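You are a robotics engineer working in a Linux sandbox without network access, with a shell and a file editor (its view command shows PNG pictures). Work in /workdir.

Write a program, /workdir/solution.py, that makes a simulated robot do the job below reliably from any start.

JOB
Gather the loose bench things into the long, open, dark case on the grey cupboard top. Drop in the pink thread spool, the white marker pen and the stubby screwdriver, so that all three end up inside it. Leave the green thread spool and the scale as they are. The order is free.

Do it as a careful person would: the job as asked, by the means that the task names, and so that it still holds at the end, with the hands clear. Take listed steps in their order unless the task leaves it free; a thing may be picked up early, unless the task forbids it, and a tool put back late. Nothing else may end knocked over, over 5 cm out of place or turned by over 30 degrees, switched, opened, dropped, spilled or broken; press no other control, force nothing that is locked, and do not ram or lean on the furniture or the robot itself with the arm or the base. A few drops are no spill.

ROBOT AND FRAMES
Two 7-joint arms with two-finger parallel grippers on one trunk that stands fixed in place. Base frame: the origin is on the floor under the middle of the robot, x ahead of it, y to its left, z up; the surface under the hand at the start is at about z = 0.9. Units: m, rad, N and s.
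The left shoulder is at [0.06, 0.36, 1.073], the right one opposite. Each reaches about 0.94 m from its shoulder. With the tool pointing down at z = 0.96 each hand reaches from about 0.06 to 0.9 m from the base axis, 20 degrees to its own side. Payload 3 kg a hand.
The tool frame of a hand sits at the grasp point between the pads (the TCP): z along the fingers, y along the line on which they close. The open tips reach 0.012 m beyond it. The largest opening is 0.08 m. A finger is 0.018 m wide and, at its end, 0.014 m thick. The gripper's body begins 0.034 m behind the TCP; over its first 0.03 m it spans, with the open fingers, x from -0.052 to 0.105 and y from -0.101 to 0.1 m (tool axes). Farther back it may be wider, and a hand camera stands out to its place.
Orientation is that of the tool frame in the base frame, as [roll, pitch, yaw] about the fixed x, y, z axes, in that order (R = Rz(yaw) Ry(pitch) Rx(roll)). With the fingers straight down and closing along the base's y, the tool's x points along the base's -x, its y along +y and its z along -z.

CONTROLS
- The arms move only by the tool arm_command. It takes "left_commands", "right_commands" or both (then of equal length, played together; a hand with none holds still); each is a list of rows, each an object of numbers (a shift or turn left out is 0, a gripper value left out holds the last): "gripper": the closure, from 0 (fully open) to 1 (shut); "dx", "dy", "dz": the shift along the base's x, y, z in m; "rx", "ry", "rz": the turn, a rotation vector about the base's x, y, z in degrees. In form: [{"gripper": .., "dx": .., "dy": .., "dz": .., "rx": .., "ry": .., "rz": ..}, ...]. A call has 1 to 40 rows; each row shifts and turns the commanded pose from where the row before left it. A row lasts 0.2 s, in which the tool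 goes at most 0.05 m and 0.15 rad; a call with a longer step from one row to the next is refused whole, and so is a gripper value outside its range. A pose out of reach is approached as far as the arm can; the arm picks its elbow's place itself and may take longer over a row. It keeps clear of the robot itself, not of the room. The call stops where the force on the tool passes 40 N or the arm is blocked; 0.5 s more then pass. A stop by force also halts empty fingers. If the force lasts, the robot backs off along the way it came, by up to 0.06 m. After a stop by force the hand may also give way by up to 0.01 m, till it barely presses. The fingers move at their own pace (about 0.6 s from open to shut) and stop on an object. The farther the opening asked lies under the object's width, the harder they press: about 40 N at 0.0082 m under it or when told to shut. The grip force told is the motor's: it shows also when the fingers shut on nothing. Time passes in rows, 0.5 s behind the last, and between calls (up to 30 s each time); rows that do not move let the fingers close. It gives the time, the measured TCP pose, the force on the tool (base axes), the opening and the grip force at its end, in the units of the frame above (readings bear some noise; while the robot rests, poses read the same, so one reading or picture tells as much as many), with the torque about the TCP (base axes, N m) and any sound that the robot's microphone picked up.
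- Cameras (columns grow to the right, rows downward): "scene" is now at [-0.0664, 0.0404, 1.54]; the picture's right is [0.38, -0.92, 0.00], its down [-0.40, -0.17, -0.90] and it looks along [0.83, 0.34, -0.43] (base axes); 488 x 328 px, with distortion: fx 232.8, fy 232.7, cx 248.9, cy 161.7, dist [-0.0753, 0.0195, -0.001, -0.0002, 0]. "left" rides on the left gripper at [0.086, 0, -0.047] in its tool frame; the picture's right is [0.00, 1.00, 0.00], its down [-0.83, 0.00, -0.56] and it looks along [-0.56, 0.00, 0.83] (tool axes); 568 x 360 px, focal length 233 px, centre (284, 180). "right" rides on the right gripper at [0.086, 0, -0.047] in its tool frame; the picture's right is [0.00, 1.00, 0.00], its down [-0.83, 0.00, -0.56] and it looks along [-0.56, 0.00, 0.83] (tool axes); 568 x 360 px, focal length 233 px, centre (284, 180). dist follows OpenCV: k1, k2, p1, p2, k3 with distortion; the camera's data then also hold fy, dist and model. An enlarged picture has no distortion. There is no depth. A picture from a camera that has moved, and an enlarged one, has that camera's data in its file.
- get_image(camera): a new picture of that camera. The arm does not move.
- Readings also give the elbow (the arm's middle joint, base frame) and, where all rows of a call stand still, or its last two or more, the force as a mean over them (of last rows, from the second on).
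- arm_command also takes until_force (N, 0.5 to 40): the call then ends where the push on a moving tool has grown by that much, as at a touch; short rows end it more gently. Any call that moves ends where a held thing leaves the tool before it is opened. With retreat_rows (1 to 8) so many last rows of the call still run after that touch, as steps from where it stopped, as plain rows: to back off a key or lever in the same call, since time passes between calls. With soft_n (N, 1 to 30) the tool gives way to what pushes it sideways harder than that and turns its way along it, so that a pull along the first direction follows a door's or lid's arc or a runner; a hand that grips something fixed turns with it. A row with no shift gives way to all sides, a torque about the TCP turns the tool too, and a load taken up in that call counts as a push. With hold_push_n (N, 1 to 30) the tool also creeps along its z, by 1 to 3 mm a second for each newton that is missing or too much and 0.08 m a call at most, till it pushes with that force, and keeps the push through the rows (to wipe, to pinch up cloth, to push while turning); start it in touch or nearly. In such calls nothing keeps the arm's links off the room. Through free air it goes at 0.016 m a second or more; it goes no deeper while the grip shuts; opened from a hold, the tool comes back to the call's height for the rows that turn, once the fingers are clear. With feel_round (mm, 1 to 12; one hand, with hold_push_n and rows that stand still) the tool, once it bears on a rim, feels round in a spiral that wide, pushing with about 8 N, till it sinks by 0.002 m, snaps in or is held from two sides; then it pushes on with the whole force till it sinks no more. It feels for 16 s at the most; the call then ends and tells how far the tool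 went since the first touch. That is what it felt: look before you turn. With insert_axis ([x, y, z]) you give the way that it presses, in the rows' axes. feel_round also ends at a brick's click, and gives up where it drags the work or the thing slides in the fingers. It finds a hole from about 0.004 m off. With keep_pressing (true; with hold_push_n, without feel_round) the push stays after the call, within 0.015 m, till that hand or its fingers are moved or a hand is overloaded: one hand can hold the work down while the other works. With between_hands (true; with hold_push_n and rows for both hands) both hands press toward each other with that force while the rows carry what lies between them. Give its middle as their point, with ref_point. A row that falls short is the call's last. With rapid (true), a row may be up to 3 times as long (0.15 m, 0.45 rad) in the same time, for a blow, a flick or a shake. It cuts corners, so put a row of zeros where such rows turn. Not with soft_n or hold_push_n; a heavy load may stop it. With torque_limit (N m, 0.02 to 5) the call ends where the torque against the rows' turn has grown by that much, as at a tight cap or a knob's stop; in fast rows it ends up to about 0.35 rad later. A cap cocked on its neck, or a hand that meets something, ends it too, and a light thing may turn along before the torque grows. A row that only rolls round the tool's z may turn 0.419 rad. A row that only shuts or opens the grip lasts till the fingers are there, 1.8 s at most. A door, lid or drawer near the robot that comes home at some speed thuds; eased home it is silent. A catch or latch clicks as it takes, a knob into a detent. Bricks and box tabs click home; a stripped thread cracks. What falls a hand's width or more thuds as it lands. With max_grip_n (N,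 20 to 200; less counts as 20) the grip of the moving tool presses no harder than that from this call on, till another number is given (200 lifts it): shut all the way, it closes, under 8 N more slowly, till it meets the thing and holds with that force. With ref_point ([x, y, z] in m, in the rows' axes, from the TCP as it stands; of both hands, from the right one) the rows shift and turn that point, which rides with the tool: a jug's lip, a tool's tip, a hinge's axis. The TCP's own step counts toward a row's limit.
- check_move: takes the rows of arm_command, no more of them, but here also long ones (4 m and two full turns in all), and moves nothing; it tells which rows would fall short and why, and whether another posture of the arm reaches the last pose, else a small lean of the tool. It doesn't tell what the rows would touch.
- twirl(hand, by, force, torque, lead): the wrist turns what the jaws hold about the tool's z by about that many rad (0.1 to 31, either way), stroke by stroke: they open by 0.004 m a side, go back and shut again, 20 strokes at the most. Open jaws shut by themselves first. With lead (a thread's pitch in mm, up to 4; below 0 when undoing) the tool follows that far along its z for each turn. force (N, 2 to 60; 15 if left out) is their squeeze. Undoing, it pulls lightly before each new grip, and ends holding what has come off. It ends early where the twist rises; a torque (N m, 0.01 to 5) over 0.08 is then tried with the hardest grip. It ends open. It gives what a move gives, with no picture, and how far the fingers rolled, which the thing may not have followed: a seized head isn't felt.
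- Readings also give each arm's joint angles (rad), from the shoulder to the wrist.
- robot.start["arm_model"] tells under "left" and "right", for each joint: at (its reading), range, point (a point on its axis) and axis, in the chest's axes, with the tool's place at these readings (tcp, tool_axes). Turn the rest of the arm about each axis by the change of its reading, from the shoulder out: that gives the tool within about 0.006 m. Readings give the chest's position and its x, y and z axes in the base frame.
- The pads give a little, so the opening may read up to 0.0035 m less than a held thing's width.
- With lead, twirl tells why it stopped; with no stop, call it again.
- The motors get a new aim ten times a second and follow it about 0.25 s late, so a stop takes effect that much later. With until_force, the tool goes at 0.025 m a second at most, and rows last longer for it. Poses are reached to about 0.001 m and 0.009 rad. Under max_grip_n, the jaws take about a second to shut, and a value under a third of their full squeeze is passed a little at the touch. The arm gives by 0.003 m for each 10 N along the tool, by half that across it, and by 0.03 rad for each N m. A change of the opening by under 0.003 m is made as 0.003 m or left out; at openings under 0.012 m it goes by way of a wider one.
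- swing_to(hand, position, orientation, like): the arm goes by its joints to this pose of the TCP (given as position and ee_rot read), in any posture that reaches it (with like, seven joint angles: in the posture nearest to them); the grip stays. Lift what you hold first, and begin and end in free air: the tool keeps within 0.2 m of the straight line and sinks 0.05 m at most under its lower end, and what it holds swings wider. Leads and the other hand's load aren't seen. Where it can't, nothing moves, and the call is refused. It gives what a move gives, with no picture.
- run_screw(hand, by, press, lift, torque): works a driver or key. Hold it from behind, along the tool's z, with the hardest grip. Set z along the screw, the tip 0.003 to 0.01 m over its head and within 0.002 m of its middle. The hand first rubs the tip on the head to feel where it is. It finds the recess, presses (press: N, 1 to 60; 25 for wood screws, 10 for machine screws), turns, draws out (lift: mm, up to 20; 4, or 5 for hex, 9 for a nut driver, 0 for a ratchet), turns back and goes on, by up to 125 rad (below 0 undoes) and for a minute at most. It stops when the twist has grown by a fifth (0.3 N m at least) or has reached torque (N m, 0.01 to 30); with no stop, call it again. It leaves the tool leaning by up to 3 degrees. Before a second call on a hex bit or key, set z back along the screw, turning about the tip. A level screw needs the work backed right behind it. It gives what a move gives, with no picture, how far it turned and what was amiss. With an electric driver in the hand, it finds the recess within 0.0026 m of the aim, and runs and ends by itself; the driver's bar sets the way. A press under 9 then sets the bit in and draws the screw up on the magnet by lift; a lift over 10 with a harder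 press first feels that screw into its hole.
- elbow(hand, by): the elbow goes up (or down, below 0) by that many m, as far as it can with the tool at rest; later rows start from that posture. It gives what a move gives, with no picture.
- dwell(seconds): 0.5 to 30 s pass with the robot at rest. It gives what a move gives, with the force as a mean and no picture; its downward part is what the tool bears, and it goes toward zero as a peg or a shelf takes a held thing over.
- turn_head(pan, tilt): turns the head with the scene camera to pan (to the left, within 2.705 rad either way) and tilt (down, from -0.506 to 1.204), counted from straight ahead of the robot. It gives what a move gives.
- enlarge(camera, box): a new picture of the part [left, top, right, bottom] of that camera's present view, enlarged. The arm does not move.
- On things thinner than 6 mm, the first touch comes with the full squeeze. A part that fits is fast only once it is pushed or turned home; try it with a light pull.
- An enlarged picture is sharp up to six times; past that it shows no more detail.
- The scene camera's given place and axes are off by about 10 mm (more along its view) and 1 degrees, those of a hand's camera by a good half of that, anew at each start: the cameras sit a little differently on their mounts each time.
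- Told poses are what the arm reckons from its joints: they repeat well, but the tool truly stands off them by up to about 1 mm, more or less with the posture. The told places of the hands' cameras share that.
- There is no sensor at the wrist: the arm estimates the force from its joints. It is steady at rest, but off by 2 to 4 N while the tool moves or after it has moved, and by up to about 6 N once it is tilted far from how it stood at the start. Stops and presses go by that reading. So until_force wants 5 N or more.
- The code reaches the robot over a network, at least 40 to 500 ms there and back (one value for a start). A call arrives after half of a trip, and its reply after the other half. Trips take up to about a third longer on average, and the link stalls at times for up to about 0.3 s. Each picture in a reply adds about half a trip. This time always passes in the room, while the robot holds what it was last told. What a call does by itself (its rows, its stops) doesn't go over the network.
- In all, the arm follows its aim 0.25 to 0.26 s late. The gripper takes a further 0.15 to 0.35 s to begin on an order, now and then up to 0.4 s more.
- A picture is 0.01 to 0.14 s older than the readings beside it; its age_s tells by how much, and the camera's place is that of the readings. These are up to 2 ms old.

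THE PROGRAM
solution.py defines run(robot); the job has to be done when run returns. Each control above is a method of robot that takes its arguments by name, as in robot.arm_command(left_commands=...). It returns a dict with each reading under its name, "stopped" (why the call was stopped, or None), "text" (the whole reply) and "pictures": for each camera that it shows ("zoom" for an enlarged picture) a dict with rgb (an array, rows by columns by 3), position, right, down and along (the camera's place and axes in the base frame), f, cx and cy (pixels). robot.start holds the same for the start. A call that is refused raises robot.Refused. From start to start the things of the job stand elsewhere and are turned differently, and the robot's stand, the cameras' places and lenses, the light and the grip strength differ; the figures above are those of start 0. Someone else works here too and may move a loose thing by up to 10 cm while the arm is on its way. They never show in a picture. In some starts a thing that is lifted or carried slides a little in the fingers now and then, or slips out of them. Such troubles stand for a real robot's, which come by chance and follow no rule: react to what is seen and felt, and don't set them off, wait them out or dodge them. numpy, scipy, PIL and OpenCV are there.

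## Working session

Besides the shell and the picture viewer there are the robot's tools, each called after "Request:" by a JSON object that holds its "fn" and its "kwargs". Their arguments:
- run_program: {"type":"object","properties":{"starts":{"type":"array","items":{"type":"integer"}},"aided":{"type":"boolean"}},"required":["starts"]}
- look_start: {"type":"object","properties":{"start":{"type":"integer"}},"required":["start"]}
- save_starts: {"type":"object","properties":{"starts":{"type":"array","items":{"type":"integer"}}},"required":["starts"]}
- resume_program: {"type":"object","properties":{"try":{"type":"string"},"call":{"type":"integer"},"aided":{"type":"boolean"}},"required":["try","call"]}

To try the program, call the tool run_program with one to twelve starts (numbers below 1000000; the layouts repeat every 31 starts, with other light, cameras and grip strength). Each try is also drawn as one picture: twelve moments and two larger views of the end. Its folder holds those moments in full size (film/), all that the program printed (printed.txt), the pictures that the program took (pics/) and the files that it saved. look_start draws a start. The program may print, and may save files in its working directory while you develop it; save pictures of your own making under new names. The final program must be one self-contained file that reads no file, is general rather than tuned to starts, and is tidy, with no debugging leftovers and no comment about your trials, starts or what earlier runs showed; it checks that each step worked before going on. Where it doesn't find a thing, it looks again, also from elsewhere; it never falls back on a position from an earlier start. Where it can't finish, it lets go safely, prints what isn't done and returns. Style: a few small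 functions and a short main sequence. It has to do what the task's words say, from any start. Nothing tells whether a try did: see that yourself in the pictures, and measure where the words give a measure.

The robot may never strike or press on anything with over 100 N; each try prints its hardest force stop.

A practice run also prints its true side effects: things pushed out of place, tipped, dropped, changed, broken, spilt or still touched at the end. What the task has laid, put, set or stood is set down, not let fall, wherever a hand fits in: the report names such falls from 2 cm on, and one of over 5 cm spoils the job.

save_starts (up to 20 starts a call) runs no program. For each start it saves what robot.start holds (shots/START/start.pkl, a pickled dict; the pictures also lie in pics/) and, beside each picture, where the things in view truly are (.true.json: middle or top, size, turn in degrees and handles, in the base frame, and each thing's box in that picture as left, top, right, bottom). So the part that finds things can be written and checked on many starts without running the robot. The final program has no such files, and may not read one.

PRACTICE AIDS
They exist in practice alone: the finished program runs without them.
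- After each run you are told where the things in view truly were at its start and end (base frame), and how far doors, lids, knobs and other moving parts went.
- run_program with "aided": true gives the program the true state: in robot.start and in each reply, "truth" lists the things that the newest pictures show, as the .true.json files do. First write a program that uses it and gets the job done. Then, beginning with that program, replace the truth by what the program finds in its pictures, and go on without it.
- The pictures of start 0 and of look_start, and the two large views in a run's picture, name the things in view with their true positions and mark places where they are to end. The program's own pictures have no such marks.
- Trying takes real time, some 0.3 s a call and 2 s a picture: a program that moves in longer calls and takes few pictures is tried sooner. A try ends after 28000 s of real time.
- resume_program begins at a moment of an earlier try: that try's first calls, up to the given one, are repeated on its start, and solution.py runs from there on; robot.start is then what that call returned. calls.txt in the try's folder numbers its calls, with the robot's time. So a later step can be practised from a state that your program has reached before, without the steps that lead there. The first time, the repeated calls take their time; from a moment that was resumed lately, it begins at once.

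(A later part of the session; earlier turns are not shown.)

View /workdir/dev/a.png

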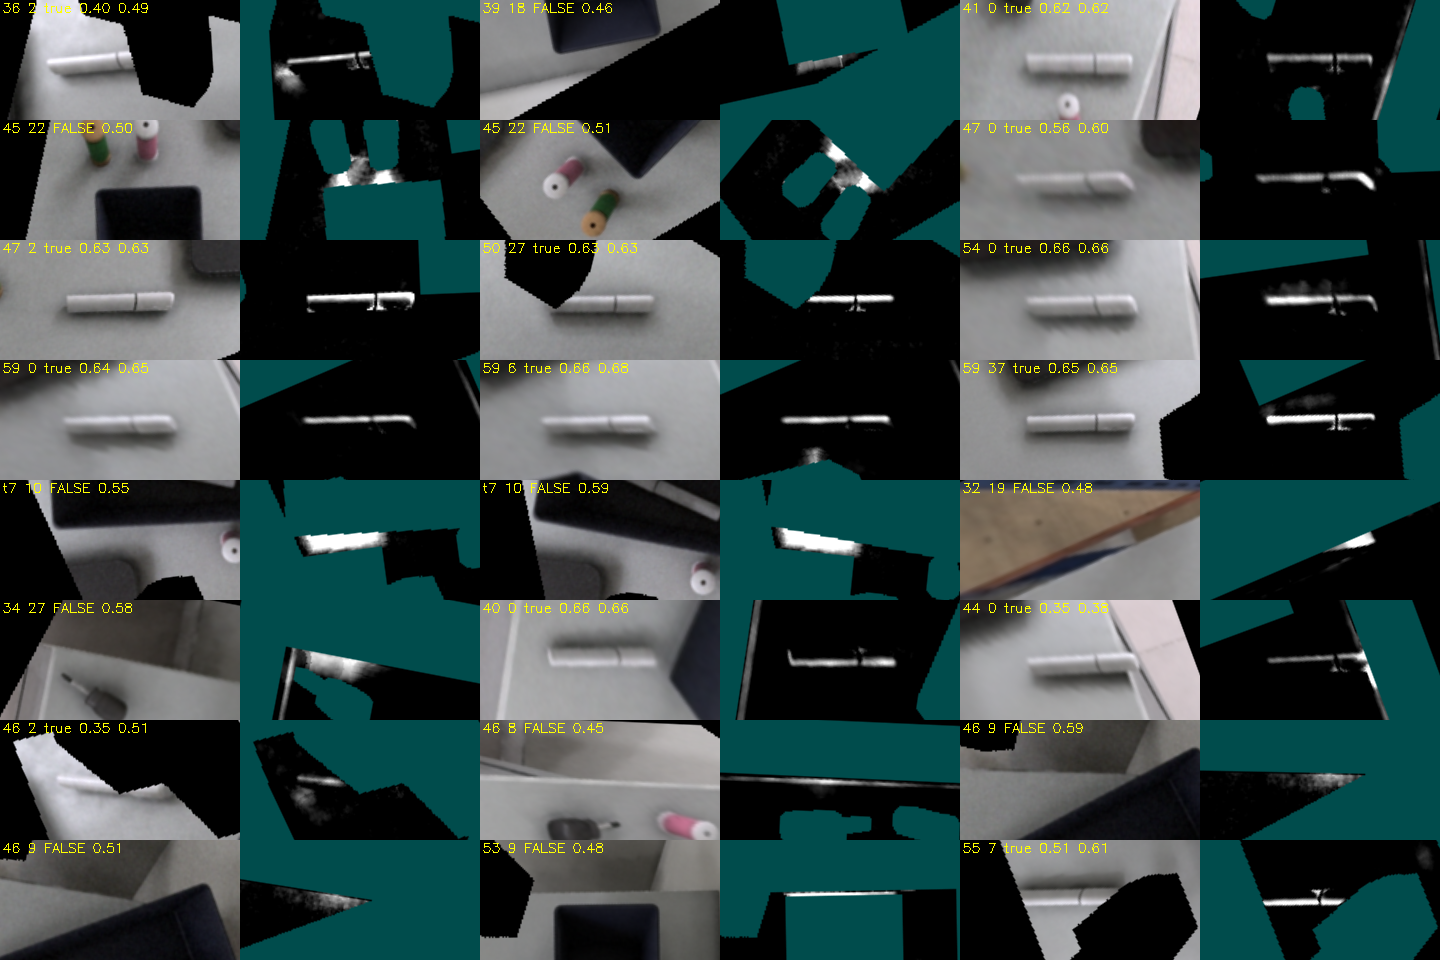

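```bash
cd /workdir && ls && cat src/1_shapes.py && cat src/3_eyes.py
```

```text
__pycache__
dev
pics
runs
shots
solution.py
src
src_v1
src_v2
start0
"""Gather the pink spool, the marker pen and the stubby screwdriver into the open case.

The hand cameras find the things by fitting their outlines.  For each one, a grasp and a
release are chosen together, so that the hand stays in reach and clear of everything else.
"""
from collections import namedtuple
from contextlib import suppress
from functools import lru_cache
from itertools import product

import cv2
import numpy as np
from scipy.optimize import minimize
from scipy.spatial.transform import Rotation

# ---------------------------------------------------------------- shapes

TOP = 0.9                                   # height of the cupboard top
UP = np.array([0.0, 0.0, 1.0])
WANTED = ("marker pen", "screwdriver", "pink spool")
NAMES = ("case", "scale", "green spool", "pink spool", "screwdriver", "marker pen")
BOXES = {"top": (0.63, 0.82, 0.0), "case": (0.31, 0.105, 0.086), "scale": (0.17, 0.22, 0.018)}
WALL = 0.004                                # thickness of the case's walls
RIM = TOP + BOXES["case"][2]
# Round things: (place along the axis, radius).
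PROFILES = {
    "marker pen": ((-0.0675, 0.009), (0.0675, 0.009)),
    "screwdriver": ((-0.0475, 0.008), (-0.042, 0.017), (-0.022, 0.0175), (-0.007, 0.014),
                    (0.005, 0.014), (0.006, 0.003), (0.0475, 0.003)),
    "pink spool": ((-0.0215, 0.014), (0.0215, 0.014)),
    "green spool": ((-0.0215, 0.014), (0.0215, 0.014)),
}
# Where along its axis a thing may be taken, the best place first.
HOLDS = {"marker pen": (0.0, -0.018, 0.018, -0.035, 0.035, -0.05, 0.05), "screwdriver": (-0.026,),
         "pink spool": (0.003, 0.013)}
CIRCLE = np.array([(np.cos(a), np.sin(a)) for a in np.radians(np.arange(0, 360, 30))])

Thing = namedtuple("Thing", "name centre axis")


def unit(v):
    return v / np.maximum(np.linalg.norm(v, axis=-1, keepdims=True), 1e-9)


def radius(name):
    return max(r for _, r in PROFILES[name])


def half_length(name):
    return BOXES[name][0] / 2 if name in BOXES else PROFILES[name][-1][0]


def standing(thing):
    return abs(thing.axis[2]) > 0.7


def turned(vector, angle):
    """The vector turned about the vertical."""
    c, s = np.cos(angle), np.sin(angle)
    return np.array([c * vector[0] - s * vector[1], s * vector[0] + c * vector[1], *vector[2:]])


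def box_frame(box):
    """Columns: along the box, across it, up."""
    return np.array([box.axis, turned(box.axis, np.pi / 2), UP]).T


def rings(thing, profile):
    """Points round the thing's axis, one ring for each entry of the profile."""
    x, y, z = thing.axis
    across = unit(np.array([0, z, -y] if standing(thing) else [y, -x, 0]))
    ring = CIRCLE @ [across, (y * across[2] - z * across[1], z * across[0] - x * across[2], x * across[1] - y * across[0])]
    return np.concatenate([thing.centre + s * thing.axis + r * ring for s, r in profile])


def skin(thing):
    return rings(thing, PROFILES[thing.name])


def plan_distance(thing, points):
    """Distance of points from the thing's outline as seen from above, below 0 within it."""
    dx, dy = points[..., 0] - thing.centre[0], points[..., 1] - thing.centre[1]
    if standing(thing):
        return np.hypot(dx, dy) - radius(thing.name)
    along = dx * thing.axis[0] + dy * thing.axis[1]
    across = np.abs(dy * thing.axis[0] - dx * thing.axis[1])
    if thing.name in BOXES:
        length, width, _ = BOXES[thing.name]
        return np.maximum(np.abs(along) - length / 2, across - width / 2)
    places, radii = zip(*PROFILES[thing.name])
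    return np.maximum(np.abs(along) - places[-1], across - np.interp(along, places, radii))


def displacement(thing, other):
    """How far the ends of a thing lie from those of the other, whichever way round."""
    return np.linalg.norm(thing.centre - other.centre) + half_length(thing.name) * np.linalg.norm(np.cross(thing.axis, other.axis))


def others_than(name, scene):
    return [thing for thing in scene.values() if thing.name not in (name, "top")]


def top_of(thing):
    if thing.name in BOXES:
        return TOP + BOXES[thing.name][2]
    return thing.centre[2] + (half_length(thing.name) if standing(thing) else radius(thing.name))


def clearance(points, things):
    """Least distance of each set of points from the things."""
    gaps = [np.maximum(plan_distance(t, points), points[..., 2] - top_of(t)).min(-1) for t in things]
    return np.min(gaps, axis=0)


# ---------------------------------------------------------------- seeing

# A picture is laid out flat on the top, cell by cell.  Each of its inks tells from 0 to 1 how
# much a cell has of one look (dark, white, ...), and is NaN where the cell is hidden.
View = namedtuple("View", "eye colours inks")
Match = namedtuple("Match", "strength likeness share")
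CELL = 0.002
CORNER = np.array([0.40, -0.62])
GROUND = np.dstack([*(CELL * np.mgrid[:400, :540] + CORNER[:, None, None]), np.full((400, 540), TOP)])
WORKTOP = (np.abs(GROUND[..., 0] - 0.8) < 0.32) & (np.abs(GROUND[..., 1] + 0.02) < 0.42)
PAD_MIDDLE, PAD_SPAN = np.array([0.0, 0.0438, 0.0906]), 0.092     # the open fingers' dark pads, in camera axes
THREAD, FLANGE = ((-0.0165, 0.0127), (0.0165, 0.0127)), ((0.0175, 0.014), (0.0215, 0.014))
SHAFT, TIP = ((0.006, 0.003), (0.034, 0.003)), ((0.034, 0.003), (0.0475, 0.0025))
# For each thing: the ink that gives it away, the ink it is drawn in, and its parts as (ink, profile, rise).
LOOKS = {"case": ("dark", "dark", ()), "scale": ("dark", "dark", ()),
         "screwdriver": ("dark spot", "dark spot", ((0.05, SHAFT, 0), (1.6, TIP, 0), (1, PROFILES["screwdriver"][:5], 0))),
         "marker pen": ("white", "white", ((1, ((-0.0665, 0.007), (0.0665, 0.007)), 0.0025),)),
         "pink spool": ("pink", "pink or white", ((1, THREAD, 0), (0.6, FLANGE, 0))),
         "green spool": ("green", "green or wood", ((1, THREAD, 0), (1, FLANGE, 0)))}


def pad_centre(rgb, left):
    """The middle of the dark pad in the lower part of the picture that starts at this column."""
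    window = cv2.GaussianBlur(rgb[230:, left:left + 160].astype("f4"), (0, 0), 0.8)
    light = window.mean(2)
    tint = window / np.median(rgb[270:350, 230:338], axis=(0, 1))
    level, _ = cv2.threshold(np.minimum(light, np.median(light)).astype("u1"), 0, 255, cv2.THRESH_OTSU)
    dark = (light < level) & (np.abs(tint[..., 2] - tint[..., 0]) < 0.45 * tint.mean(2) + 0.03)
    _, _, stats, centres = cv2.connectedComponentsWithStats(cv2.morphologyEx(dark.astype("u1"), cv2.MORPH_OPEN, np.ones((7, 7))))
    sized = np.nonzero((stats[:, 4] > 1400) & (stats[:, 4] < 4200))[0]
    return centres[sized[0]] + (left + 0.5, 230.5) if len(sized) == 1 else np.full(2, np.nan)


def mount_error(picture):
    """How the camera is shifted and turned on its mount, from where it sees the open fingers; None if unclear."""
    rays = np.array([(pad_centre(picture["rgb"], left) - (picture["cx"], picture["cy"])) / picture["f"] for left in (70, 338)])
    span = rays[1] - rays[0]
    roll = -np.arctan2(span[1], span[0])
    shift = PAD_MIDDLE - turned(np.r_[rays.mean(0), 1], roll) * PAD_SPAN / np.linalg.norm(span)
    return (shift, roll) if np.linalg.norm(shift) < 0.03 and abs(roll) < 0.035 else None


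def paint(canvas, points, value):
    """Fill the hull of the points, given as column and row."""
    hull = cv2.convexHull(np.round(np.clip(points, -2e4, 2e4) * 16).astype("i4"))
    cv2.fillConvexPoly(canvas, hull, value, shift=4)


def flatten(picture, eye, axes, screens):
    """The picture's colours on the top's cells, relative to the top's grey; NaN where screened or out of view."""
    def pixels(points):
        local = (points - eye) @ axes
        return picture["f"] * local[..., :2] / np.maximum(local[..., 2:], 0.004) + (picture["cx"] - 0.5, picture["cy"] - 0.5)

    screened = np.zeros(picture["rgb"].shape[:2], "u1")
    for points in screens:
        paint(screened, pixels(points), 1)
    rgb = cv2.GaussianBlur(picture["rgb"].astype("f4"), (0, 0), 0.7)
    rgb[cv2.dilate(screened, np.ones((19, 19))) > 0] = np.nan
    colours = cv2.remap(rgb, pixels(GROUND).astype("f4"), None, cv2.INTER_LINEAR, borderValue=(np.nan,) * 3)
    colours[((GROUND - eye) @ axes[:, 2] < 0.01) | (np.linalg.norm(GROUND - eye, axis=2) > 5 * (eye[2] - TOP))] = np.nan
    sample = np.vstack([colours[WORKTOP & np.isfinite(colours[..., 0])], np.median(picture["rgb"], axis=(0, 1))])
    return colours / np.median(sample[sample.mean(1) >= 0.55 * np.percentile(sample.mean(1), 85)], axis=0)


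def ramp(values, low, high):
    return np.clip((values - low) / (high - low), 0, 1).astype("f4")


def inks_of(colours):
    light = colours.mean(2)
    around = cv2.medianBlur(np.clip(80 * np.where(light > 0.55, light, 1), 0, 255).astype("u1"), 41) / 80
    red, green, blue = np.moveaxis(colours / (light[..., None] + 0.1), 2, 0)
    pink = ramp(np.minimum(red - green, 2 * (blue - green) + 0.2), 0.08, 0.4)
    blob, speck = (light / cv2.morphologyEx(np.fmin(light + 0.01, 1.1), cv2.MORPH_CLOSE, np.ones((size, size))) for size in (41, 7))
    ridge = light / np.maximum(cv2.morphologyEx(np.fmin(light, 3), cv2.MORPH_OPEN, cv2.getStructuringElement(cv2.MORPH_ELLIPSE, (19, 19))), 0.55)
    plain = (light > 0.5).astype("f4")
    local = (cv2.GaussianBlur(np.nan_to_num(light) * plain, (0, 0), 9) + 0.01) / (cv2.GaussianBlur(plain, (0, 0), 9) + 0.01)
    return {"dark": ramp(light / np.clip(around, 0.8, 1.2), 0.62, 0.35),
            "dark spot": 0.6 * ramp(blob, 0.75, 0.35) + 0.4 * ramp(speck, 0.93, 0.75),
            "white": [ramp(light / around, 0.85, 1.3), ramp(ridge, 1.05, 1.45), (ramp(light / around, 0.85, 1.3) + ramp(ridge, 1.05, 1.45)) / 2, ramp(light / local, 0.9, 1.3)][OPT['white']] * (1 - pink),
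            "pink": pink, "pink or white": np.maximum(pink, 0.6 * ramp(light / around, 1.0, 1.3)),
            "green": ramp(green - np.maximum(red, blue), 0.05, 0.25), "green or wood": ramp(green - blue, 0.05, 0.3)}


def view_of(picture, mount, screens):
    shift, roll = mount or (np.zeros(3), 0.0)
    axes = np.stack([picture["right"], picture["down"], picture["along"]], axis=1)
    eye = picture["position"] + axes @ shift
    colours = flatten(picture, eye, axes @ Rotation.from_rotvec(roll * UP).as_matrix(), screens)
    return View(eye, colours, inks_of(colours))


def look(arm, *load):
    """A view from the hand's camera, without the fingers and their load."""
    screens = [np.array(list(product(*box))) for box in finger_boxes(arm.width)] + list(load)
    return view_of(arm.picture(), arm.mount, [placed(points, arm.pose) for points in screens])


def shadow(view, points):
    """The cells (column, row) in front of which the view shows these points."""
    stretch = (view.eye[2] - TOP) / np.maximum(view.eye[2] - points[..., 2:], 0.004)
    return ((view.eye[:2] + (points[..., :2] - view.eye[:2]) * stretch - CORNER) / CELL)[..., ::-1]


def corners(box, low=-0.5):
    return box.centre + (np.array(list(product((-0.5, 0.5), (-0.5, 0.5), (low, 0.5)))) * BOXES[box.name]) @ box_frame(box).T


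def outlines(view, thing):
    """The thing's convex parts, each as its ink and its cells; the later ones hide the earlier."""
    if thing.name in BOXES:
        return [(1, shadow(view, corners(thing)))]
    if "spool" in thing.name and (view.eye - thing.centre) @ thing.axis < 0:
        thing = thing._replace(axis=-thing.axis)
    return [(value, shadow(view, rings(thing, profile) + rise * UP)) for value, profile, rise in LOOKS[thing.name][2]]


def match(view, thing):
    """Draw the thing and compare: how strongly and how purely the view shows it, and the share in sight."""
    parts, size = outlines(view, thing), GROUND.shape[1::-1]
    cells = np.vstack([points for _, points in parts])
    low, high = np.clip(cells.min(0) - 9, 0, np.subtract(size, 1)).astype(int), np.clip(cells.max(0) + 10, 1, size).astype(int)
    ink = view.inks[LOOKS[thing.name][1]][low[1]:high[1], low[0]:high[0]]
    drawing = np.zeros(ink.shape, "f4")
    for value, points in parts:
        paint(drawing, points - low, value)
    near = (cv2.dilate(drawing, np.ones((15, 15))) > 0) & np.isfinite(ink)
    if thing.name in BOXES and view.eye[2] < TOP + 0.29:        # from near by, only its edges count
        near &= cv2.erode(drawing, np.ones((13, 13))) == 0
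    if near.sum() < 30:
        return Match(0.0, 0.0, 0.0)
    drawn = cv2.GaussianBlur(drawing, (0, 0), 0.5 + 1.5 * np.linalg.norm(view.eye - thing.centre))[near]
    share = drawn.sum() / (drawing.sum() + 1)
    drawn, ink = drawn - drawn.mean(), ink[near] - ink[near].mean()
    strength = drawn @ ink / np.sqrt(drawn @ drawn + 1)
    return Match(strength, strength / np.sqrt(ink @ ink + 0.008 * ink.size), share)


def fit(views, thing, stiffness=0.0):
    """The pose nearby that the views show most strongly; stiffness holds it back where they show little."""
    half = half_length(thing.name)

    def moved(move):
        return Thing(thing.name, thing.centre + (*move[:2], 0), turned(thing.axis, move[2] / half))

    return moved(minimize(lambda move: stiffness * move @ move - sum(match(view, moved(move)).strength for view in views),
                          np.zeros(3), method="Nelder-Mead",
                          options={"initial_simplex": (0.003 + 0.08 * half) * np.eye(4, 3, -1), "xatol": 4e-4, "fatol": np.inf}).x)


def postures(name, place):
    """The ways in which a thing may rest at this place, each in all its directions."""
    axes = [turned([1.0, 0, 0], np.pi * turn / 12) for turn in range(12)]
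    if name in BOXES:
        return [[Thing(name, np.r_[place, TOP + BOXES[name][2] / 2], axis) for axis in axes]]
    middle = np.r_[place, TOP + radius(name)]
    if name == "screwdriver":
        return [[Thing(name, middle - HOLDS[name][0] * axis, axis) for axis in unit(sign * np.array(axes) - dip * UP)]
                for sign in (1, -1) for dip in (0, 0.22)]
    lying, upright = [Thing(name, middle, axis) for axis in axes], [Thing(name, np.r_[place, TOP + half_length(name)], UP)]
    return {"marker pen": [lying], "pink spool": [lying, upright], "green spool": [upright]}[name]


def strokes(length):
    """Filters that take the mean along a line of this length, one for each direction."""
    offsets = CELL * (np.mgrid[:71, :71] - 35)
    for angle in np.radians(np.arange(0, 180, 10)):
        along, across = np.abs(turned(offsets, angle))
        line = (along < length / 2) * np.maximum(1 - across / CELL, 0)
        yield line / line.sum()


def hints(view, name, area):
    """The places within the area where a spot of the thing's shape and ink stands out most."""
    height, width = (BOXES[name][2] / 2, 0.12) if name in BOXES else (radius(name), 2 * radius(name))
    ink = cv2.remap(view.inks[LOOKS[name][0]], shadow(view, GROUND + height * UP).astype("f4"), None, cv2.INTER_NEAREST)
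    ink = np.nan_to_num(ink, nan=OPT['nan'] * (LOOKS[name][0] == "white"))
    spots = cv2.GaussianBlur(ink, (0, 0), 0.3 * width / CELL) - cv2.blur(ink, (int(4 * width / CELL),) * 2)
    if name == "marker pen":
        spots = np.max([cv2.filter2D(spots, -1, line) for line in strokes(2 * half_length(name))], axis=0)
    spots, places = spots * area, []
    while len(places) < (3 if name in BOXES else 6) and spots.max() > 0.03:
        peak = np.unravel_index(spots.argmax(), spots.shape)
        _, labels = cv2.connectedComponents((spots > (0.9 if name == "marker pen" else 0.6) * spots[peak]).astype("u1"))
        blob = labels == labels[peak]
        blob[blob] = np.linalg.norm(GROUND[blob] - GROUND[peak], axis=1) < 2 * half_length(name)
        places.append(GROUND[blob].mean(0)[:2])
        spots[cv2.dilate(blob.astype("u1"), np.ones((int(max(width, half_length(name)) / CELL),) * 2)) > 0] = 0
    return places


def score(view, thing):
    """The thing's likeness; less where much of it is hidden, or where a supposed pen runs on like an edge."""
    own = match(view, thing)
    beyond = [match(view, thing._replace(centre=thing.centre + ends * half_length(thing.name) * thing.axis)).likeness
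              for ends in (-2, 2) if thing.name == "marker pen"]
    return own.likeness * min(own.share / 0.8, 1) ** 0.5 - 0.5 * max([0] + beyond)


def candidates(view, name, area):
    """The few poses within the area in which the view looks most like the thing."""
    def likeness(thing):
        return match(view, thing).likeness

    guesses = [[max(things, key=likeness) for things in postures(name, place)] for place in hints(view, name, area)]
    guesses.sort(key=lambda things: -max(score(view, thing) for thing in things))
    return [thing for things in guesses[:2] for thing in things]


def search(views, name, area, least, known=()):
    """The pose of the thing on which the views agree best, or None if its score stays under least."""
    def support(own, thing):
        shares = np.array([match(view, thing).share for view in views])
        scores = [score(view, fit([view], thing, 2e3)) if share > 0.1 else 0 for view, share in zip(views, shares)]
        return (own + shares @ scores / (shares.sum() + 0.1)) / 2

    fits = [(view, fit([view], guess)) for view in views for guess in (*candidates(view, name, area), *known)]
    best = sorted(((score(view, thing), thing) for view, thing in fits), key=lambda each: -each[0])[:5]
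    ranked = sorted(((support(*each), each[1]) for each in best), key=lambda each: -each[0])
    INFO[name]=ranked #DEV
    return fit(views, ranked[0][1]) if ranked and ranked[0][0] > least else None
INFO={} #DEV
OPT=dict(nan=0.3,mask=1,white=0) #DEV


def find_top(views):
    """The cupboard top: the rectangle of its size along whose sides all the views show edges."""
    shades = [np.log(cv2.GaussianBlur(view.colours, (0, 0), 1.5) + 0.1) for view in views]
    middle = []
    for axis, size in enumerate(BOXES["top"][:2]):
        steps = np.nan_to_num([np.abs(np.gradient(shade, axis=axis)).max(2) for shade in shades]).clip(0, 0.012)
        edges, apart = steps.min(0).mean(1 - axis), round(size / CELL)
        middle.append(CORNER[axis] + CELL * (edges[:-apart] + edges[apart:]).argmax() + size / 2)
    return Thing("top", np.r_[middle, TOP], np.array([1.0, 0, 0]))


def within(view, top):
    """The view without the room beyond the top's edges; the case, being tall, still shows there."""
    beyond = (plan_distance(top, GROUND) > 0) & bool(OPT['mask'])
    return view._replace(inks={name: np.where(beyond & (name != "dark"), np.nan, ink) for name, ink in view.inks.items()})


def without(view, thing):
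    """The view with what the thing covers hidden; light things still show before the case's lower half."""
    inks = {}
    for name, ink in view.inks.items():
        cover = np.zeros(ink.shape, "u1")
        for _, points in [(1, shadow(view, corners(thing, 0)))] if thing.name == "case" and "dark" not in name else outlines(view, thing):
            paint(cover, points, 1)
        inks[name] = np.where(cv2.dilate(cover, np.ones((7, 7))), np.nan, ink)
    return view._replace(inks=inks)


def find_things(views, packed=()):
    """The things that the views show on the top, outside the case; those thought packed only if plain to see."""
    scene = {"top": find_top(views[:2])}
    views, area = [within(view, scene["top"]) for view in views], plan_distance(scene["top"], GROUND) < 0.01
    for name in NAMES:
        if thing := search(views, name, area, 0.75 if name in packed else 0.55):
            scene[name] = thing
            views = [without(view, fit([view], thing, 2e3)) for view in views]
            area = area & (plan_distance(thing, GROUND) > 0)
    return scene


def contents(view, case):
    """The wanted things that a view from above shows in the case, whose own inside is dark and bluish."""
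    mouth = np.zeros(GROUND.shape[:2], "u1")
    paint(mouth, shadow(view, corners(fit([view], case), 0.5)), 1)
    inside = (cv2.erode(mouth, np.ones((9, 9))) > 0) & (plan_distance(case, GROUND) < 0.025)
    red, green, blue = np.moveaxis(np.nan_to_num(cv2.GaussianBlur(view.colours, (0, 0), 1.0)), 2, 0) * inside
    light = cv2.morphologyEx((red > np.maximum(0.32, 0.88 * blue)).astype("u1"), cv2.MORPH_OPEN, np.ones((4, 4)))
    pink = red > np.maximum(0.15, 1.25 * green)
    flange = cv2.distanceTransform(cv2.morphologyEx(light, cv2.MORPH_CLOSE, np.ones((5, 5))), cv2.DIST_L2, 5)
    handle = ramp((red + green) / 2 / (blue + 0.02), 0.8, 0.95) * (cv2.dilate(light | pink, np.ones((5, 5))) == 0)
    INFO['contents']=((light & ~pink).sum() * CELL ** 2*1e4,pink.sum() * CELL ** 2*1e4,flange.max() * CELL*1e3,cv2.blur(handle, (11, 11)).max()*100) #DEV
    signs = {"marker pen": (light & ~pink).sum() * CELL ** 2 > 15e-4,
             "pink spool": pink.sum() * CELL ** 2 > 1.5e-4 or flange.max() * CELL > 0.0135,
             "screwdriver": cv2.blur(handle, (11, 11)).max() > 0.7}
    return {name for name in WANTED if signs[name]}


def refresh(view, scene, name):
    """Correct the scene from a close view of the named thing; False if that is not seen about where it was."""
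    view = within(view, scene["top"])
    for known in [scene[other] for other in NAMES if other in scene]:
        if known.name == name:
            thing = search([view], name, plan_distance(known, GROUND) < 0.025, 0.45, [known])
            if not thing:
                return False
        else:
            thing = fit([view], known, 5e3)
            INFO[known.name]=match(view,thing) #DEV
            if known.name == "case" or match(view, thing).likeness < 0.7 or displacement(thing, known) > 0.04:
                thing = known
        scene[known.name] = thing
        view = without(view, thing)
    return True


def in_place(view, thing, scene):
    """Whether a close view agrees with the thing's pose, and with none along its axis clearly better."""
    for other in others_than(thing.name, scene):
        view = without(view, other)
    now = fit([view], thing, 1e4)
    own, *slid = [match(view, now._replace(centre=now.centre + shift * now.axis * (1, 1, 0))) for shift in (0, -0.05, -0.025, 0.025, 0.05)]
    INFO['in_place']=own.likeness,max(slid).strength/(own.strength+1e-6),displacement(now,thing) #DEV
    least, slack = (0.5, 0.022) if thing.name == "case" else (0.27, 0.012)
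    return own.likeness > least and max(slid).strength < 1.08 * own.strength and displacement(now, thing) < slack
```

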